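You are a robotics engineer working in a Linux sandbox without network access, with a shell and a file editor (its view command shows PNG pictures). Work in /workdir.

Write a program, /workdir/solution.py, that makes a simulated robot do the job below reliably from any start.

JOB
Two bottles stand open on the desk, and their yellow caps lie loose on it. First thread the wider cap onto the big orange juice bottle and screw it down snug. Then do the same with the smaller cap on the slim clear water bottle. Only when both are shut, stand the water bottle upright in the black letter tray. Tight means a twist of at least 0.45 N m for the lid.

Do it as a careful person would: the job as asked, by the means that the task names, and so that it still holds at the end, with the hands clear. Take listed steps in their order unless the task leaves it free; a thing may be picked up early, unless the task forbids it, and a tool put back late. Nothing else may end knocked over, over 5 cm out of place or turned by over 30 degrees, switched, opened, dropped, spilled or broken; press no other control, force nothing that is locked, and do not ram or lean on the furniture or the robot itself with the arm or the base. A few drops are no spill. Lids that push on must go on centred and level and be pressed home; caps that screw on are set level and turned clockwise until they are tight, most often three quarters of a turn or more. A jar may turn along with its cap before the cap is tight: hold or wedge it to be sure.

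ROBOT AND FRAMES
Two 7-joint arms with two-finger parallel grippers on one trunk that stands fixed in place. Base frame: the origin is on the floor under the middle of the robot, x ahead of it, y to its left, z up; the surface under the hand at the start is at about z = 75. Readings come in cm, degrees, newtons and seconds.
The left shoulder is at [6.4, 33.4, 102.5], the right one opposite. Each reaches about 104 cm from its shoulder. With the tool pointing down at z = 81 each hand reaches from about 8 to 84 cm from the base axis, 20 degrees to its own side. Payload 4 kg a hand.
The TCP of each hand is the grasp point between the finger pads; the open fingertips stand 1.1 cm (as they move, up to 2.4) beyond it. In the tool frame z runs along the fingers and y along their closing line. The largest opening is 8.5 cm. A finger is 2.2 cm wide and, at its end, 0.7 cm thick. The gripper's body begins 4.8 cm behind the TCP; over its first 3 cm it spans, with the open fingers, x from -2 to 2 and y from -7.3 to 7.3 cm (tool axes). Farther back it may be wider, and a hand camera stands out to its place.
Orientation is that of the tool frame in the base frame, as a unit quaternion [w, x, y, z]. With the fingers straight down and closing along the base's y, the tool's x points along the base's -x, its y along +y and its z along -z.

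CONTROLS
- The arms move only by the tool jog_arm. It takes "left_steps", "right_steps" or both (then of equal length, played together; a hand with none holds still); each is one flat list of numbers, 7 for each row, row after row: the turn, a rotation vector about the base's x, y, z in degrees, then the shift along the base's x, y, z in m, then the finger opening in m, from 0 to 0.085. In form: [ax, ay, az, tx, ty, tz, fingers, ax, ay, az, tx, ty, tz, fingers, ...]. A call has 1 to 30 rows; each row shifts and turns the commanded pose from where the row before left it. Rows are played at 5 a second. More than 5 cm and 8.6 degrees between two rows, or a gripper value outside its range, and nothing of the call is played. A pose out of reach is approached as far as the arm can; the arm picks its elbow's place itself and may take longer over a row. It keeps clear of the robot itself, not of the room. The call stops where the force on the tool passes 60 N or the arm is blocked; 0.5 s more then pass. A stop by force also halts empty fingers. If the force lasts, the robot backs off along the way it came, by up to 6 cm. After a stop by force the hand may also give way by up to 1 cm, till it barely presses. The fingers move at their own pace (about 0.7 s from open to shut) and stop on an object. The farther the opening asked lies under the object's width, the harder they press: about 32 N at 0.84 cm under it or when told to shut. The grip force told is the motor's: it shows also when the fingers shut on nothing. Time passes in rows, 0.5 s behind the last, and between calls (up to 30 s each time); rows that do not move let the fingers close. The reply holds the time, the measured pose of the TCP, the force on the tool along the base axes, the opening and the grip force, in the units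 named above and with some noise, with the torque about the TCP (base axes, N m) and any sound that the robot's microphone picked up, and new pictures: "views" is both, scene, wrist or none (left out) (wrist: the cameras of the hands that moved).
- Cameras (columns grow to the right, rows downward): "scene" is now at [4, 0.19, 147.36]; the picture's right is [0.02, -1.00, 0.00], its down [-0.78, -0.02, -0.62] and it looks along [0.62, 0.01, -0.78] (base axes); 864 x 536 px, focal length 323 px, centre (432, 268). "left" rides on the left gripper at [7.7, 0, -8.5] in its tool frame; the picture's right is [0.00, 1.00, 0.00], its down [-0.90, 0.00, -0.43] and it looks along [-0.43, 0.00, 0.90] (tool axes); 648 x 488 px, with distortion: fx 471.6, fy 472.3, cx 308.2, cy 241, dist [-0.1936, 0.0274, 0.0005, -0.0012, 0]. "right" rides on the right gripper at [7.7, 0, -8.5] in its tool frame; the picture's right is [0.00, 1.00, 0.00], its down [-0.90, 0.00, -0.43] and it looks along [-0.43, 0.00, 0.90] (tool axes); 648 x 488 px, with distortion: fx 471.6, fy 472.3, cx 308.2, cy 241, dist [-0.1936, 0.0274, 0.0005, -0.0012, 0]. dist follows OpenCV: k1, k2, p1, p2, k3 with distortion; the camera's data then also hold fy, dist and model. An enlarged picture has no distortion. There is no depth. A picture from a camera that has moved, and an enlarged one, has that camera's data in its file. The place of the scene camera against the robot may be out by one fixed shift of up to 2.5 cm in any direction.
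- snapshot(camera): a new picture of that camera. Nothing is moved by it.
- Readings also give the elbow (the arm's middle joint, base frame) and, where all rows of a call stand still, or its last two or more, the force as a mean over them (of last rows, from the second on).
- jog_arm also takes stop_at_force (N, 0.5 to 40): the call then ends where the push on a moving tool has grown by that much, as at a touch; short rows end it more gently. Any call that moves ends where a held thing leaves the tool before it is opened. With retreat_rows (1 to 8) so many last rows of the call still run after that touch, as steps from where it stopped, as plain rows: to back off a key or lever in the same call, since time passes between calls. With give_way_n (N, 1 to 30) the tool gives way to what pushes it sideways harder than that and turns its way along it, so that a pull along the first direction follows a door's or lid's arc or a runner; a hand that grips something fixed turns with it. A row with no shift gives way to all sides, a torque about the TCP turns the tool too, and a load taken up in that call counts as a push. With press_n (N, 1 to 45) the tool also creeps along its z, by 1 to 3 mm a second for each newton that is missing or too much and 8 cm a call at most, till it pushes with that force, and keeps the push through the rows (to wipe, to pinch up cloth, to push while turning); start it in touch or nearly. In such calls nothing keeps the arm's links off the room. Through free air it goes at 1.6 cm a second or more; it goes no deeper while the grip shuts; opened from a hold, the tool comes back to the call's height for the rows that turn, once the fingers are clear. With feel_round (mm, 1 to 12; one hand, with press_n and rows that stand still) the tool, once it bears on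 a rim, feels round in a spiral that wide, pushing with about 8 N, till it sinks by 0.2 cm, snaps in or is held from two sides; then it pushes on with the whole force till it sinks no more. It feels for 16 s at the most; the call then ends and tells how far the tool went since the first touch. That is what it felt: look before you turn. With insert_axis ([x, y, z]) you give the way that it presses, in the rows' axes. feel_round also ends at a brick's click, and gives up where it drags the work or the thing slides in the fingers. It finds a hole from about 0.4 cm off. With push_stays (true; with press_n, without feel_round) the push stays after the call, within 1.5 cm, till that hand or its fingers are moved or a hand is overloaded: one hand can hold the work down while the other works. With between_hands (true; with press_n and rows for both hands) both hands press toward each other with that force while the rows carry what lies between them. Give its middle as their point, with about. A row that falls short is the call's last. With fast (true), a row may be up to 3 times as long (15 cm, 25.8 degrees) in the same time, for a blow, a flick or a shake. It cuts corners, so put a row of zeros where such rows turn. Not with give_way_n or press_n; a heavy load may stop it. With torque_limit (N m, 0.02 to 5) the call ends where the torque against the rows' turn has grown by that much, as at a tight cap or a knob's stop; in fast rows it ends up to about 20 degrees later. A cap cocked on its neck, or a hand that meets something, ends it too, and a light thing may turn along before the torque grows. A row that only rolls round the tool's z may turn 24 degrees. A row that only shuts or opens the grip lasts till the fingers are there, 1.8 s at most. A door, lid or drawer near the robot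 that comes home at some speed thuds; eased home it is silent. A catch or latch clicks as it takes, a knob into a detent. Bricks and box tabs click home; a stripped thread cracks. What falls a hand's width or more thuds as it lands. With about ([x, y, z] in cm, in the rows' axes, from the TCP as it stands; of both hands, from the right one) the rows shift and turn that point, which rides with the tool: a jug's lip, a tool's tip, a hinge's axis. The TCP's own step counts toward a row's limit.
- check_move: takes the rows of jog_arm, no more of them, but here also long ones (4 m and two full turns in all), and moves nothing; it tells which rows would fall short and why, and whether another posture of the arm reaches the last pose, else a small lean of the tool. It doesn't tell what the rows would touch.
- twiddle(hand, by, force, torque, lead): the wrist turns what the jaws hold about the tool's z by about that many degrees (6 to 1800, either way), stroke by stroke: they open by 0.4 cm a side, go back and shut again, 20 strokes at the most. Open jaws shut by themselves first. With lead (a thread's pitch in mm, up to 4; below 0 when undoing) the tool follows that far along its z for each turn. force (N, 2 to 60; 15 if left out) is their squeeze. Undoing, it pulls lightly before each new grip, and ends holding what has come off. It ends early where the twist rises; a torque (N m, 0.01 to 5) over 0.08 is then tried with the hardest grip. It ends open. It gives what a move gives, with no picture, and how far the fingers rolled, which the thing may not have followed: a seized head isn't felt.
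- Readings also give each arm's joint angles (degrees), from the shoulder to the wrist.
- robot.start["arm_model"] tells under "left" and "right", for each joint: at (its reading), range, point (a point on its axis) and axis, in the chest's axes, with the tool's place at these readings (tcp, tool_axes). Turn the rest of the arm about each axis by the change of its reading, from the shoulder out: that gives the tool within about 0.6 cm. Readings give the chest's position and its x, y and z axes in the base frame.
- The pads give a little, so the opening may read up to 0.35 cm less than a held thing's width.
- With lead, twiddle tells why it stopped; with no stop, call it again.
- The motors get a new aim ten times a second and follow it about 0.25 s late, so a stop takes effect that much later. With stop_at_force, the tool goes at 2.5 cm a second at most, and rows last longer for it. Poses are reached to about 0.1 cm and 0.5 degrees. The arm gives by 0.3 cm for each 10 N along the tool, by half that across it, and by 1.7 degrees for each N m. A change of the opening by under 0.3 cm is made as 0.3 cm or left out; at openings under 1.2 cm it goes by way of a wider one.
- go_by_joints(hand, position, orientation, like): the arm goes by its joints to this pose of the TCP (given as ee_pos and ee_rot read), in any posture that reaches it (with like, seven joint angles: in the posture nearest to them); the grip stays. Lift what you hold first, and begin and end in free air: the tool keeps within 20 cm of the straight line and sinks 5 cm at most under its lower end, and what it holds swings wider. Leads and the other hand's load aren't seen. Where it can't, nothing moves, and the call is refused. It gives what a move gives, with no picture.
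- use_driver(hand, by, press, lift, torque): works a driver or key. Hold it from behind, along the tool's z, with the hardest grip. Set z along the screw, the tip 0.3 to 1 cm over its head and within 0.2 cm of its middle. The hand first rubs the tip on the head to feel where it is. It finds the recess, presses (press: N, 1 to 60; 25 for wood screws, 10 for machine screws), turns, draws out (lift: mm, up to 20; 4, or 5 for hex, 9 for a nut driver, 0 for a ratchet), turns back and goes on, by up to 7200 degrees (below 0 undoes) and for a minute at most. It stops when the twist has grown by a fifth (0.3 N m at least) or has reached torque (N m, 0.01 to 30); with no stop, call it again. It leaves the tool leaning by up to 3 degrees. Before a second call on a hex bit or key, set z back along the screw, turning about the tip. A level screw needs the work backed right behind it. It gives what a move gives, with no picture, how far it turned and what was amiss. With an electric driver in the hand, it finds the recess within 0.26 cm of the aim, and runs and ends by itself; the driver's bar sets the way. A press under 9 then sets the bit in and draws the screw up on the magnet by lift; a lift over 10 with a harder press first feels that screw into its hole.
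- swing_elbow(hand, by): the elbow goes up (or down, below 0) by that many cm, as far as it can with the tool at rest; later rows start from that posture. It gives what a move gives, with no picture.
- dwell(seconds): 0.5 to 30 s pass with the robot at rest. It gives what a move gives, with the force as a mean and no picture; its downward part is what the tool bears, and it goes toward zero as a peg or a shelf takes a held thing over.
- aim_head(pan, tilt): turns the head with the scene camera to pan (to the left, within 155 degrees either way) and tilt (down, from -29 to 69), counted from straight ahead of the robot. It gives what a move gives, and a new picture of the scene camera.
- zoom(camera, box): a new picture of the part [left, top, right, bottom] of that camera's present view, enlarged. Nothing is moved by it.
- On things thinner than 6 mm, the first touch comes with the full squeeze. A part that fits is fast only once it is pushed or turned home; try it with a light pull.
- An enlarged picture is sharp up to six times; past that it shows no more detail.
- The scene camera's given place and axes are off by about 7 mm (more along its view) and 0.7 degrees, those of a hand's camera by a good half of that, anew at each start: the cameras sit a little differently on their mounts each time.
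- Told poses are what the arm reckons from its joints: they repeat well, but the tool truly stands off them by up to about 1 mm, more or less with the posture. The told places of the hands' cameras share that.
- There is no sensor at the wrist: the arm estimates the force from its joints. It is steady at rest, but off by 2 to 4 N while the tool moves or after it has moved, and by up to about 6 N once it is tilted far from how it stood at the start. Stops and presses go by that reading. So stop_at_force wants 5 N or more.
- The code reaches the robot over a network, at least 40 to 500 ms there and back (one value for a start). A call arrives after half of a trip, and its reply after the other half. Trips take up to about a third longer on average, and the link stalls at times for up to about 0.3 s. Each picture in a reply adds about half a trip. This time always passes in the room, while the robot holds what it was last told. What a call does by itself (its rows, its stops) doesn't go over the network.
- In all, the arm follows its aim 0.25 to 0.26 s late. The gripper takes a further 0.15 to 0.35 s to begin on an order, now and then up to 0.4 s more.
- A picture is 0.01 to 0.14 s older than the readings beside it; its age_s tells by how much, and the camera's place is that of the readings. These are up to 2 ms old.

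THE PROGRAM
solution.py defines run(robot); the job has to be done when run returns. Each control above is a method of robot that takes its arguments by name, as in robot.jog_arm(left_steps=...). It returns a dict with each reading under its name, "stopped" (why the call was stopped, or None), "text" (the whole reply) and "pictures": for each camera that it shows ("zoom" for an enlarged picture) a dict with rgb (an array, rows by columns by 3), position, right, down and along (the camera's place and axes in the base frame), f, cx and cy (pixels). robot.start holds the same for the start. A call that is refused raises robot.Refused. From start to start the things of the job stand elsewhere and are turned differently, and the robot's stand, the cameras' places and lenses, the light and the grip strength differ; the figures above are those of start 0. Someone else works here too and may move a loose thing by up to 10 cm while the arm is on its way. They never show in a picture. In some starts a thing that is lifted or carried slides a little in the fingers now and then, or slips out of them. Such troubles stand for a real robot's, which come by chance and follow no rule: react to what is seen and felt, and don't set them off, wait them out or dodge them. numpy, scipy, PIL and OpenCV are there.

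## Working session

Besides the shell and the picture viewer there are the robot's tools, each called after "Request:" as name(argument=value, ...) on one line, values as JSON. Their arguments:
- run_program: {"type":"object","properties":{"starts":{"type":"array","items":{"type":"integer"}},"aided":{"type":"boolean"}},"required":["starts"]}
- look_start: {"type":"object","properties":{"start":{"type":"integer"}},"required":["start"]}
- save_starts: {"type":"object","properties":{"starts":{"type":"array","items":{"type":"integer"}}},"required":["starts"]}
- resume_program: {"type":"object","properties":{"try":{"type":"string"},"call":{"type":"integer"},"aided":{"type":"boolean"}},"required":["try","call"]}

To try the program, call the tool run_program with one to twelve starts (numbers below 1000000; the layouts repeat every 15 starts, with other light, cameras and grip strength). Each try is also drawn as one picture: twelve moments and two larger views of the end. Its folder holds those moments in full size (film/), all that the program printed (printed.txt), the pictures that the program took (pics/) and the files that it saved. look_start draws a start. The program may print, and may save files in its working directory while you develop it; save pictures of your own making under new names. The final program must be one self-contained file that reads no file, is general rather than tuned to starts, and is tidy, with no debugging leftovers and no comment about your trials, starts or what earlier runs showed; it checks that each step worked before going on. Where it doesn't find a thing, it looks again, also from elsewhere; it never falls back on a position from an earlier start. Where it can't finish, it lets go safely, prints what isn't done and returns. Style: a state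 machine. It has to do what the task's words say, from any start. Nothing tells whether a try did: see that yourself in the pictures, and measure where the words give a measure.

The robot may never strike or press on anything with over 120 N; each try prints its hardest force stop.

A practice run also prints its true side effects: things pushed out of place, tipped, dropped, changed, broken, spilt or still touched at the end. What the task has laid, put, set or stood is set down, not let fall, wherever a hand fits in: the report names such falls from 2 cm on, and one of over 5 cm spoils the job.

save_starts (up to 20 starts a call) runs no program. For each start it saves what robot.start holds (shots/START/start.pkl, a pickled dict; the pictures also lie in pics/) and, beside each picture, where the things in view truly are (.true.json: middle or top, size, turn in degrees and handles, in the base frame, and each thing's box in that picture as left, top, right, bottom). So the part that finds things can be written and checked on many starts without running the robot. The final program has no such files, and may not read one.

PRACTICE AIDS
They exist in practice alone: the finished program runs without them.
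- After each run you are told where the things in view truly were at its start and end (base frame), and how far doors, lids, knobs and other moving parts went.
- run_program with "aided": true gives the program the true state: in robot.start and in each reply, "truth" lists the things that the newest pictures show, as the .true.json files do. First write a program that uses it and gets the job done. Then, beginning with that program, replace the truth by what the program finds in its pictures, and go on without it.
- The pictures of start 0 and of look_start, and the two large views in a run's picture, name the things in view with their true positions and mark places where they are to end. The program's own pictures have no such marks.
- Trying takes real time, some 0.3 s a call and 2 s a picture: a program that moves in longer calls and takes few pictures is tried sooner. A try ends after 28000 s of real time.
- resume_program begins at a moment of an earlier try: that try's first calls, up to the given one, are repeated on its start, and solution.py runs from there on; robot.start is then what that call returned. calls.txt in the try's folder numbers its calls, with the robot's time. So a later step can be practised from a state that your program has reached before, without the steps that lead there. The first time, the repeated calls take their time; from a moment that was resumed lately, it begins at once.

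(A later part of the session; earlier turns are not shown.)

```bash
cd /workdir && ls && wc -l src/*.py dev/*.py && cat src/a_head.py src/b_vision.py
```

```text
dev
pics
runs
shots
solution.py
src
start0
  110 src/a_head.py
  145 src/b_vision.py
  307 src/c_geometry.py
  129 src/d_motion.py
  366 src/e_job.py
   14 dev/grid.py
   74 dev/lib.py
   10 dev/mont.py
   47 dev/spy.py
    8 dev/sub.py
    7 dev/t.py
   33 dev/tp.py
   20 dev/tv.py
   16 dev/vw.py
 1286 total
"""Cap the juice bottle, cap the water bottle, then stand the water bottle in the letter tray.

The left hand steadies a bottle by its stiff shoulder while the right hand screws the cap on.
Lengths are in cm, angles in degrees, forces in N and torques in N m, all in the base frame.
"""
import itertools
import math
from dataclasses import dataclass

import cv2
import numpy as np
from scipy.spatial.transform import Rotation

DESK = 75.0
UP = np.array([0.0, 0.0, 1.0])
SEARCH_AREA = (14.0, 90.0, -66.0, 62.0)
TRAY_HALF = np.array([12.75, 17.25])
TRAY_FLOOR = DESK + 0.4
TRAY_RIM = DESK + 6.5
PARTITION_TOP = DESK + 22.0


@dataclass(frozen=True)
class Mark:
    """The yellow upright cylinder by which a thing is found: a cap, or the ring under a bottle's thread."""
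    radius: float
    low: float
    high: float
    hollow: bool = False


@dataclass(eq=False)
class Thing:
    name: str
    mark: Mark
    outline: tuple       # (heights, radii) of a solid that holds the thing at any turn
    grip_height: float   # where the fingertips take it from above
    width: float         # the opening that they read there
    xy: np.ndarray = None

    @property
    def radius(self):
        return self.outline[1][0]


@dataclass(eq=False)
class Bottle(Thing):
    cap: Thing = None
    hold_height: float = 0.0   # height of the steadying hand
    hold_gap: tuple = ()       # openings at which that hand is on the stiff part of the shoulder
    seat: float = 0.0          # height of the cap's lower edge when it rests on the thread
    twist: float = 0.0         # torque to tighten the cap with
    capped: bool = False
    tight: bool = False

    def wear_cap(self):
        low = self.seat - 0.28
        self.mark = Mark(self.cap.mark.radius, low, low + self.cap.mark.high - DESK)
        self.width, self.cap.xy, self.capped = self.cap.width, None, True


def make_bottles():
    wide = Thing("wide cap", Mark(1.92, DESK, DESK + 1.45), ((DESK + 1.5,), (2.1,)), DESK + 0.25, 4.05)
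    small = Thing("small cap", Mark(1.47, DESK, DESK + 1.25), ((DESK + 1.3,), (1.7,)), DESK + 0.25, 3.15)
    juice = Bottle("juice bottle", Mark(2.02, DESK + 19.1, DESK + 19.55, hollow=True),
                   ((DESK + 12.5, DESK + 18.3, DESK + 21.3), (4.9, 2.2, 2.2)), DESK + 18.8, 3.6,
                   cap=wide, hold_height=DESK + 16.0, hold_gap=(5.0, 7.8), seat=DESK + 19.97, twist=0.72)
    water = Bottle("water bottle", Mark(1.57, DESK + 19.7, DESK + 20.15, hollow=True),
                   ((DESK + 13.5, DESK + 18.7, DESK + 21.7), (3.3, 1.7, 1.7)), DESK + 19.5, 2.64,
                   cap=small, hold_height=DESK + 17.7, hold_gap=(3.4, 4.6), seat=DESK + 20.65, twist=0.65)
    return juice, water


class Trouble(Exception):
    """A step did not work out; the state machine lets go and takes stock again."""


def at_height(xy, z):
    return np.array([xy[0], xy[1], z], float)


def heading(angle):
    return np.array([math.cos(math.radians(angle)), math.sin(math.radians(angle))])


def bearing(vector):
    return math.degrees(math.atan2(vector[1], vector[0]))


def distance(a, b):
    return float(np.linalg.norm(np.asarray(a)[:2] - np.asarray(b)[:2]))


def turned(axis, angle):
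    """Rotation matrices about a base axis, for one angle or an array of them."""
    angle = np.radians(angle)
    i, j = {"x": (1, 2), "y": (2, 0), "z": (0, 1)}[axis]
    out = np.zeros(np.shape(angle) + (3, 3))
    out[..., i, i] = out[..., j, j] = np.cos(angle)
    out[..., j, i] = np.sin(angle)
    out[..., i, j] = -np.sin(angle)
    out[..., 3 - i - j, 3 - i - j] = 1.0
    return out


def attitude(yaw, pitch=90.0, roll=0.0):
    """Tool axes for fingers that point towards yaw and pitch down; at roll 0 the camera hangs below."""
    return turned("z", yaw) @ turned("y", pitch - 90.0) @ np.diag([-1.0, 1.0, -1.0]) @ turned("z", roll)


# ---------------------------------------------------------------- seeing

def white_balance(rgb):
    """Channel gains that turn the mostly grey room grey."""
    pixels = rgb[::4, ::4].reshape(-1, 3).astype(np.float32) + 1.0
    pixels = pixels[pixels[:, 1] >= np.percentile(pixels[:, 1], 40)]
    return (1.0 / np.median(pixels / pixels[:, 1:2], axis=0)).astype(np.float32)


@dataclass
class Sighting:
    xy: np.ndarray
    radius: float
    support: float


class View:
    """One picture with its camera's data."""

    def __init__(self, picture, gains):
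        self.data = picture
        self.origin = np.asarray(picture["position"], float)
        self.axes = np.array([picture["right"], picture["down"], picture["along"]], float)
        self.height, self.width = picture["rgb"].shape[:2]
        self.rgb = picture["rgb"].astype(np.float32) * gains
        red, green, blue = cv2.split(cv2.GaussianBlur(self.rgb, (0, 0), 0.8))
        not_orange = (green - blue) - 0.55 * (red - blue)
        not_green = (red - blue) - 0.75 * (green - blue)
        self.yellow = np.clip(np.minimum(5.0 * not_orange, 2.5 * not_green) / (red + 25.0), 0.0, 0.8)

    def project(self, points):
        """Pixel places of points; those that the lens can't show land far outside."""
        local = (np.asarray(points, float) - self.origin) @ self.axes.T
        depth = np.maximum(local[..., 2], 1e-3)
        x, y = local[..., 0] / depth, local[..., 1] / depth
        r2 = x * x + y * y
        if self.data.get("dist") is not None:
            k1, k2, p1, p2, k3 = self.data["dist"]
            radial = 1.0 + r2 * (k1 + r2 * (k2 + r2 * k3))
            x, y = (x * radial + 2 * p1 * x * y + p2 * (r2 + 2 * x * x),
                    y * radial + 2 * p2 * x * y + p1 * (r2 + 2 * y * y))
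        pixels = np.stack([self.data["f"] * x + self.data["cx"],
                           self.data.get("fy", self.data["f"]) * y + self.data["cy"]], axis=-1)
        pixels[(local[..., 2] < 1.0) | (r2 > 4.0)] = -1e4
        return pixels

    def inside(self, pixels, margin=0.0):
        return ((pixels[..., 0] >= margin) & (pixels[..., 0] <= self.width - 1 - margin)
                & (pixels[..., 1] >= margin) & (pixels[..., 1] <= self.height - 1 - margin))

    def sample(self, image, points):
        """Values of image at a two-dimensional array of points."""
        pixels = self.project(points).astype(np.float32)
        return cv2.remap(image, pixels[..., 0], pixels[..., 1], cv2.INTER_LINEAR)

    def measure(self, mark, xy):
        """Fits the outline of a yellow cylinder that stands about at xy.

        A ring's far side shows only through the glass, which bends it, so that side is left out.
        """
        facing = math.radians(bearing(self.origin[:2] - xy))
        angles = facing + np.radians(np.linspace(-102.0, 102.0, 48) if mark.hollow else np.arange(-180.0, 180.0, 5.0))
        normals = np.stack([np.cos(angles), np.sin(angles)], axis=1)
        design = np.column_stack([normals, np.ones(len(angles))])
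        xy, radius, support = np.array(xy, float), mark.radius, 0.0
        pixel = np.linalg.norm(self.origin - at_height(xy, mark.high)) / self.data["f"]
        blur = max(0.04, 0.7 * pixel)
        for span in (0.7, 0.45, 0.3, 0.3):
            offsets = np.arange(-span - 0.2, span + 0.2, 0.02)
            near_side = ((self.origin[:2] - xy - radius * normals) * normals).sum(axis=1) > 0
            points = np.empty((len(angles), len(offsets), 3))
            points[..., :2] = xy + normals[:, None] * (radius + offsets)[None, :, None]
            points[..., 2] = np.where(near_side, mark.low, mark.high)[:, None]
            rays = cv2.GaussianBlur(self.sample(self.yellow, points), (0, 0), blur / 0.02, sigmaY=0.7)
            fall = -np.gradient(rays, axis=1) * (np.abs(offsets) <= span)
            edge = offsets[fall.argmax(axis=1)]
            drop = fall.max(axis=1) * 2.5 * blur / 0.02
            seen = (drop > 0.05) & self.inside(self.project(points[:, -1]))
            if seen.sum() < 14:
                return Sighting(xy, radius, 0.0)
            weight = strength = seen * np.minimum(drop, 0.25)
            for scale in (0.3, 0.15, 0.08, 0.05, 0.05):
                normal_matrix = design.T @ (design * weight[:, None]) + np.diag([1e-3, 1e-3, 0.02])
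                step = np.linalg.solve(normal_matrix, design.T @ (weight * edge))
                misfit = edge - design @ step
                weight = strength / (1.0 + (misfit / max(scale, 0.5 * pixel)) ** 2) ** 2
            xy, radius = xy + step[:2], radius + step[2]
            support = float(np.mean(seen & (np.abs(misfit) < max(0.1, pixel))))
        if mark.hollow:
            xy = xy + (radius - mark.radius) * heading(math.degrees(facing))
        return Sighting(xy, radius, support)

    def find(self, mark, near=None, within=14.0):
        """The best sighting of mark, on the whole desk or round a place, or None."""
        cell = 0.15
        x0, x1, y0, y1 = SEARCH_AREA if near is None else (
            near[0] - within, near[0] + within, near[1] - within, near[1] + within)
        xs, ys = np.meshgrid(np.arange(x0, x1, cell), np.arange(y0, y1, cell), indexing="ij")
        plane = np.stack([xs, ys, np.full_like(xs, 0.35 * mark.low + 0.65 * mark.high)], axis=-1)
        top_view = self.sample(self.yellow, plane)
        span = np.arange(-24, 25) * cell
        rim = np.hypot(*np.meshgrid(span, span)) - mark.radius
        around = (rim > 0.6) & (rim < 1.3)
        if mark.hollow:
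            body, around = (rim > -0.4) & (rim < 0.15), around | (rim < -0.85)
        else:
            body = rim < 0.0
        score = cv2.filter2D(top_view, -1, (body / body.sum() - around / around.sum()).astype(np.float32))
        for _ in range(5):
            peak = np.unravel_index(score.argmax(), score.shape)
            if score[peak] < (0.035 if mark.hollow else 0.2):
                break
            sighting = self.measure(mark, plane[peak][:2])
            if self.matches(mark, sighting):
                return sighting
            score[np.hypot(xs - xs[peak], ys - ys[peak]) < 2.5] = 0.0
        return None

    def matches(self, mark, sighting):
        """Whether a fitted outline has the size of mark, and is hollow or filled like it."""
        if sighting.support < 0.6 or abs(sighting.radius / mark.radius - 1.0) > 0.125:
            return False
        span = np.linspace(-0.4, 0.4, 7) * mark.radius
        middle = np.stack(np.meshgrid(sighting.xy[0] + span, sighting.xy[1] + span, [mark.high]), axis=-1)[:, :, 0]
        return (np.percentile(self.sample(self.yellow, middle), 30) < 0.25) == mark.hollow

    def find_tray(self):
        """Middle and turn of the dark rectangle on the light desk, or None."""
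        xs, ys = np.meshgrid(np.arange(0.0, 105.0), np.arange(-80.0, 85.0), indexing="ij")
        plane = np.stack([xs, ys, np.full_like(xs, (TRAY_FLOOR + TRAY_RIM) / 2.0)], axis=-1)
        light, shown = self.sample(self.rgb.mean(axis=2), plane), self.inside(self.project(plane))
        dark = np.where(shown, np.clip(3.0 - 4.5 * light / np.percentile(light[shown], 70), 0.0, 1.0), 0.3)
        span = np.arange(-28.0, 29.0)
        offsets = np.stack(np.meshgrid(span, span, indexing="ij"), axis=-1)
        best = (0.45, None)
        for yaw in range(0, 180, 5):
            beyond = (np.abs(offsets @ turned("z", yaw)[:2, :2]) - TRAY_HALF).max(axis=-1)
            inner, around = (beyond < 0.5) * (1.0 + (beyond > -4.0)), (beyond > 1.5) & (beyond < 5.5)
            score = cv2.filter2D(dark, -1, inner / inner.sum() - around / around.sum()) * ((xs > 24) & (xs < 82))
            peak = np.unravel_index(score.argmax(), score.shape)
            if score[peak] > best[0]:
                best = (score[peak], (plane[peak][:2], float(yaw)))
        return best[1]
```

```bash
cd /workdir && cat src/c_geometry.py
```

```text
# ---------------------------------------------------------------- the arms' geometry

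SHOULDER = {"left": np.array([6.0, 33.0, 102.5]), "right": np.array([6.0, -33.0, 102.5])}
JOINT_SENSE = {"left": np.array([-1, 1, 1, 1, 1, 1, 1]), "right": np.array([1, 1, -1, 1, -1, 1, -1])}
JOINT_LOW = np.array([-175.0, -126.0, -175.0, 12.0, -175.0, -117.0, -175.0])
JOINT_HIGH = np.array([175.0, 126.0, 175.0, 145.0, 175.0, 117.0, 175.0])
UPPER_ARM, FOREARM, HAND = 42.1, 31.4, 30.95
FLANGE = np.diag([-1.0, -1.0, 1.0])
SWIVELS = np.radians(np.arange(-75.0, 76.0, 15.0))
OPEN = 8.5
FINGER_REACH = 2.22


def euler_angles(matrix, sign):
    """z-y-z angles of rotation matrices, with the middle one of the given sign."""
    return np.degrees(np.stack([np.arctan2(sign * matrix[:, 1, 2], sign * matrix[:, 0, 2]),
                                sign * np.arccos(np.clip(matrix[:, 2, 2], -1.0, 1.0)),
                                np.arctan2(sign * matrix[:, 2, 1], -sign * matrix[:, 2, 0])], axis=1))


def postures(side, position, rotation):
    """Joint angles that give a pose: one row for each elbow swivel and branch. None if out of reach."""
    wrist = position - HAND * rotation[:, 2] - SHOULDER[side]
    span = np.linalg.norm(wrist)
    bend = (span ** 2 - UPPER_ARM ** 2 - FOREARM ** 2) / (2.0 * UPPER_ARM * FOREARM)
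    if abs(bend) > 0.999:
        return None
    along = wrist / span
    across = np.cross(along, UP) / np.linalg.norm(np.cross(along, UP))
    outward = np.outer(np.cos(SWIVELS), np.cross(across, along)) + np.outer(np.sin(SWIVELS), across)
    foot = (UPPER_ARM ** 2 - FOREARM ** 2 + span ** 2) / (2.0 * span)
    upper = (foot * along + math.sqrt(UPPER_ARM ** 2 - foot ** 2) * outward) / UPPER_ARM
    hinge = np.cross(outward, along)
    frame = np.stack([np.cross(hinge, upper), hinge, upper], axis=2)
    elbow = math.degrees(math.acos(bend))
    in_forearm = np.swapaxes(frame @ turned("y", elbow), 1, 2) @ rotation @ FLANGE
    rows = [np.column_stack([euler_angles(frame, first), np.full(len(SWIVELS), elbow), euler_angles(in_forearm, last)])
            for first in (1, -1) for last in (1, -1)]
    return np.concatenate(rows) * JOINT_SENSE[side]


def hand_spheres(gap):
    """Spheres (x, y, z, radius) in the tool frame that cover the gripper, its camera and the wrist."""
    half = gap / 2.0
    paired = [(0.0, half + 0.7, 1.0, 1.3), (0.0, half + 0.8, -1.0, 1.4), (0.0, half + 1.7, -3.0, 2.0),
              (0.0, 5.2, -5.5, 2.2), (0.0, 5.2, -7.5, 2.2), (5.7, 2.5, -15.5, 2.5)]
    single = [(0.0, 0.0, -7.5, 2.8), (-4.2, 0.0, -9.4, 2.1), (-4.2, 0.0, -11.2, 2.1), (8.0, 0.0, -10.2, 2.4),
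              (0.0, 0.0, -12.0, 4.0), (0.0, 0.0, -15.0, 4.0), (0.0, 0.0, -18.0, 4.3), (0.0, 0.0, -22.0, 5.0),
              (0.0, 0.0, -26.0, 5.5), (0.0, 0.0, -31.0, 6.5)]
    return np.array(paired + [(x, -y, z, r) for x, y, z, r in paired] + single)


def skeleton(side, joints):
    """Elbow, wrist and tool axes for rows of joint angles."""
    q = np.atleast_2d(joints) * JOINT_SENSE[side]
    upper = turned("z", q[:, 0]) @ turned("y", q[:, 1]) @ turned("z", q[:, 2])
    fore = upper @ turned("y", q[:, 3])
    elbow = SHOULDER[side] + UPPER_ARM * upper[:, :, 2]
    rotation = fore @ turned("z", q[:, 4]) @ turned("y", q[:, 5]) @ turned("z", q[:, 6]) @ FLANGE
    return elbow, elbow + FOREARM * fore[:, :, 2], rotation


def body(side, joints, gap):
    """Centres and radii of spheres that cover an arm, for rows of joint angles."""
    elbow, wrist, rotation = skeleton(side, joints)
    hand = hand_spheres(gap)
    centres = [wrist[:, None] + (hand[:, :3] + HAND * UP) @ np.swapaxes(rotation, 1, 2)]
    for start, end, shares in ((elbow, wrist, (0.0, 0.25, 0.5, 0.75)), (SHOULDER[side], elbow, (0.45, 0.65, 0.85))):
        centres += [(start + share * (end - start))[:, None] for share in shares]
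    return np.concatenate(centres, axis=1), np.concatenate([hand[:, 3], np.full(7, 7.5)])


class Desk:
    """What is known to stand on the desk."""

    def __init__(self, things):
        self.things = things
        self.tray_xy, self.tray_yaw = None, 0.0

    def standing(self, but=()):
        return [thing for thing in self.things if thing.xy is not None and thing not in but]

    def outside_tray(self, points):
        """Level distance of points from the tray's walls; below 0 inside them."""
        if self.tray_xy is None:
            return np.full(np.shape(points)[:-1], 50.0)
        beyond = np.abs((points[..., :2] - self.tray_xy) @ turned("z", self.tray_yaw)[:2, :2]) - TRAY_HALF
        return np.linalg.norm(np.maximum(beyond, 0.0), axis=-1) + np.minimum(beyond.max(axis=-1), 0.0)

    def clearance(self, centres, radii, but=()):
        """Least room between each row of spheres and the things, the tray, the partition and the trunk."""
        x, y, z = np.moveaxis(centres, -1, 0)
        partition = max([84.0] + [thing.xy[0] + thing.radius + 3.0 for thing in self.standing()])
        rooms = [np.hypot(np.maximum(partition - x, 0.0), np.maximum(z - PARTITION_TOP, 0.0)),
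                 np.hypot(np.maximum(self.outside_tray(centres), 0.0), np.maximum(z - TRAY_RIM, 0.0)),
                 np.hypot(x, y) - 9.0]
        for thing in self.standing(but):
            heights, widths = thing.outline
            aside = np.hypot(x - thing.xy[0], y - thing.xy[1]) - np.interp(z - 0.4 * radii, heights, widths)
            rooms.append(np.hypot(np.maximum(aside, 0.0), np.maximum(z - heights[-1], 0.0)))
        return (np.min(rooms, axis=0) - radii).min(axis=-1)

    def floor_room(self, points, thing, tray=True):
        """Level room that thing would have round it, standing at each of points."""
        rooms = [np.linalg.norm(points - other.xy, axis=-1) - other.radius for other in self.standing([thing])]
        rooms.append(self.outside_tray(points) - 1.0 if tray else np.full(np.shape(points)[:-1], 50.0))
        return np.min(rooms, axis=0) - thing.radius

    def route(self, thing, goal, tray=True):
        """Corners of a way along which thing passes its neighbours, or None."""
        needed = min(2.5, self.floor_room(thing.xy, thing, tray) - 0.1, self.floor_room(goal, thing, tray) - 0.1)
        detours = [[thing.xy + reach * heading(angle)] for reach in (6, 12, 18, 24) for angle in range(0, 360, 20)]
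        ways = [[thing.xy] + via + [goal] for via in [[]] + detours if all(28.0 < p[0] < 78.0 for p in via)]
        for way in sorted(ways, key=lambda corners: sum(map(distance, corners, corners[1:]))):
            points = np.concatenate([np.linspace(a, b, 30) for a, b in zip(way, way[1:])])
            if self.floor_room(points, thing, tray).min() >= needed:
                return way
        return None


def room_between(first, second):
    """Least room between each row of the spheres first and all the spheres second."""
    gaps = np.linalg.norm(first[0][:, :, None] - second[0].reshape(-1, 3), axis=-1)
    return (gaps - first[1][:, None] - np.resize(second[1], gaps.shape[-1])).min(axis=(1, 2))


def fit(desk, side, poses, gap, but=(), others=None, rolling=False):
    """The postures in which an arm can pass through poses, best first, as (merit, joint angles at each pose).

    With rolling, the last joint is left out of account: the hand finds its own way round.
    """
    chain = [postures(side, *pose) for pose in poses]
    if any(rows is None for rows in chain):
        return []
    chain = np.stack(chain, axis=1)
    checked = chain * np.append(np.ones(6), not rolling)
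    slack = np.minimum(checked - JOINT_LOW, JOINT_HIGH - checked).min(axis=(1, 2))
    smooth = np.abs(np.diff(checked, axis=1)).max(axis=(1, 2), initial=0.0) < 45.0
    usable = np.flatnonzero((slack > 6.0) & smooth)
    if not len(usable):
        return []
    spheres = body(side, chain[usable].reshape(-1, 7), gap)
    room = desk.clearance(*spheres, but)
    if others is not None:
        room = np.minimum(room, room_between(spheres, others))
    room = room.reshape(len(usable), -1).min(axis=1)
    swivel = np.abs(np.degrees(SWIVELS))[usable % len(SWIVELS)]
    wrist_bend = np.abs(chain[usable, :, 5]).min(axis=1)
    merit = (6.0 * np.minimum(room, 4.0) + 0.6 * np.minimum(slack[usable], 25.0) - 0.12 * swivel
             + 0.3 * np.minimum(wrist_bend, 40.0) - 0.04 * np.abs(chain[usable, 0, :5]).sum(axis=1))
    return [(merit[i], chain[usable[i]]) for i in np.argsort(-merit) if room[i] >= 1.0]


# ---------------------------------------------------------------- planning

TRAVEL_HEIGHT = DESK + 36.0
PASSING_HEIGHT = DESK + 28.5
HOLD_PITCH = 12.0


@dataclass
class Plan:
    """A way for one arm: it starts in free air at pose, in the posture joints[0]."""
    merit: float
    side: str
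    pose: tuple
    joints: np.ndarray
    yaw: float = 0.0


def best_first(plans):
    return sorted(plans, key=lambda plan: -plan.merit)


def plans_through(desk, side, poses, gap, yaw=0.0, bonus=0.0, **limits):
    return [Plan(merit + bonus, side, poses[0], joints, yaw) for merit, joints in fit(desk, side, poses, gap, **limits)]


def along(corners, rotation):
    """Poses every few centimetres along straight lines between corners."""
    legs = [np.linspace(a, b, 2 + int(np.linalg.norm(b - a) / 7.0))[1:] for a, b in zip(corners, corners[1:])]
    return [(point, rotation) for point in np.concatenate([corners[:1]] + legs)]


def hover(side, xy, rotation, height=TRAVEL_HEIGHT):
    """A place in free air over xy, drawn towards the shoulder as far as the arm's reach needs."""
    point = at_height(xy, height)
    wrist = point - HAND * rotation[:, 2] - SHOULDER[side]
    excess = np.hypot(*wrist[:2]) - math.sqrt(69.0 ** 2 - wrist[2] ** 2)
    point[:2] -= max(excess, 0.0) * heading(bearing(wrist))
    return point


def grip_point(thing, xy, rotation):
    """Where the TCP stands when the fingertips take thing at xy from above."""
    fingers = rotation[:, 2]
    return at_height(xy, thing.grip_height + 0.7 + 0.9 * np.hypot(*fingers[:2])) - (FINGER_REACH - 0.7) * fingers


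def opening_for(thing):
    return OPEN if isinstance(thing, Bottle) else thing.width + 2.2


def park_plans(desk, side):
    outward = math.copysign(1.0, SHOULDER[side][1])
    pose = (np.array([30.0, 58.0 * outward, TRAVEL_HEIGHT + 5.0]), attitude(45.0 * outward))
    return plans_through(desk, side, [pose], OPEN)


def look_plans(desk, side, xy, height=TRAVEL_HEIGHT):
    """Ways to show the hand's camera the place xy from above."""
    pitch, back = (90.0, 4.0) if distance(xy, SHOULDER[side]) < 60.0 else (65.0, 10.0)
    plans = []
    for turn in (-35.0, 35.0):
        yaw = bearing(xy - SHOULDER[side][:2]) + turn
        rotation = attitude(yaw, pitch)
        plans += plans_through(desk, side, [(hover(side, xy - back * heading(yaw), rotation, height), rotation)], OPEN)
    return best_first(plans)


def carry_plans(desk, thing, way, lift):
    """Ways for either hand to take thing from above and carry it, raised by lift, along the corners of way."""
    plans = []
    pitches = (90.0, 65.0, 45.0) if isinstance(thing, Bottle) else (90.0, 72.0, 55.0)
    for side, pitch, turn in itertools.product(SHOULDER, pitches, range(-150, 181, 30)):
        yaw = bearing(way[0] - SHOULDER[side][:2]) + turn
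        rotation = attitude(yaw, pitch)
        points = [grip_point(thing, xy, rotation) for xy in way]
        start, end = points[0], points[-1]
        corners = ([hover(side, start, rotation), at_height(start, PASSING_HEIGHT), start]
                   + [point + lift * UP for point in points]
                   + [end, at_height(end, PASSING_HEIGHT), hover(side, end, rotation)])
        if abs(turn) <= 90 or distance(corners[0], start) < 3.0:
            plans += plans_through(desk, side, along(corners, rotation), opening_for(thing), but=[thing],
                                   bonus=0.15 * pitch - 0.03 * abs(turn))[:3]
    return best_first(plans)


def hold_way(bottle, xy, yaw):
    """The steadying hand's way in: from free air to behind the neck, round the neck, down to the shoulder."""
    ahead = heading(yaw)
    return [at_height(xy - 17.0 * ahead, TRAVEL_HEIGHT - 2.0), at_height(xy - 7.0 * ahead, bottle.hold_height + 5.5),
            at_height(xy, bottle.hold_height + 2.5), at_height(xy, bottle.hold_height)]


def hold_plans(desk, bottle, xy):
    plans = []
    for yaw in range(-180, 180, 12):
        poses = along(hold_way(bottle, xy, yaw), attitude(yaw, HOLD_PITCH))
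        plans += plans_through(desk, "left", poses, OPEN, yaw, but=[bottle])[:2]
    return best_first(plans)


def holder_spheres(joints):
    """The steadying arm without its fingers, which are meant to be close to the other hand."""
    centres, radii = body("left", joints, OPEN)
    apart = np.append(hand_spheres(OPEN)[:, 2] < -8.0, np.full(7, True))
    return centres[:, apart], radii[apart]


def rolled(position, yaw):
    return [(position, attitude(yaw + turn)) for turn in range(0, 360, 60)]


def capper_plans(desk, bottle, xy, holder):
    """Ways for the right hand to come over the neck and to turn there, with the other arm's spheres at holder."""
    yaw = bearing(xy - SHOULDER["right"][:2]) + 90.0
    rotation = attitude(yaw)
    poses = ([(hover("right", xy, rotation), rotation), (at_height(xy, PASSING_HEIGHT), rotation)]
             + rolled(at_height(xy, bottle.seat + 2.2), yaw))
    return plans_through(desk, "right", poses, bottle.cap.width, but=[bottle], others=holder, rolling=True)


def pick_yaws(desk, cap, cap_xy, neck_xy, holder):
    """Turns of the upright right hand, best first, at which it can fetch cap from cap_xy past the other arm."""
    over = at_height(cap_xy, PASSING_HEIGHT)
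    limits = dict(but=[cap], others=holder, rolling=True)
    if not fit(desk, "right", rolled(over, 0.0), OPEN, **limits):
        return []
    found = []
    for yaw in range(0, 360, 20):
        rotation = attitude(yaw)
        corners = [at_height(neck_xy, PASSING_HEIGHT), over, grip_point(cap, cap_xy, rotation)]
        found += [(merit, yaw) for merit, _ in
                  fit(desk, "right", along(corners, rotation), opening_for(cap), **limits)[:1]]
    return [yaw for _, yaw in sorted(found, reverse=True)]


def stances(desk, bottle, xy):
    """The best few ways to steady bottle at xy that leave the right hand room to screw."""
    if postures("right", at_height(xy, PASSING_HEIGHT + 1.0), attitude(0.0)) is None:
        return []
    found = []
    for plan in hold_plans(desk, bottle, xy)[:10]:
        cappers = capper_plans(desk, bottle, xy, holder_spheres(plan.joints[-1]))
        if cappers:
            plan.merit += cappers[0].merit
            found.append(plan)
    return best_first(found)


def free_spots(desk, thing, room):
    """Places well inside the desk where thing would have room round it, nearest first."""
    grid = np.stack(np.meshgrid(np.arange(36.0, 69.0, 3.0), np.arange(-48.0, 25.0, 3.0)), axis=-1).reshape(-1, 2)
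    return sorted(grid[desk.floor_room(grid, thing) > room], key=lambda xy: distance(xy, thing.xy))
```

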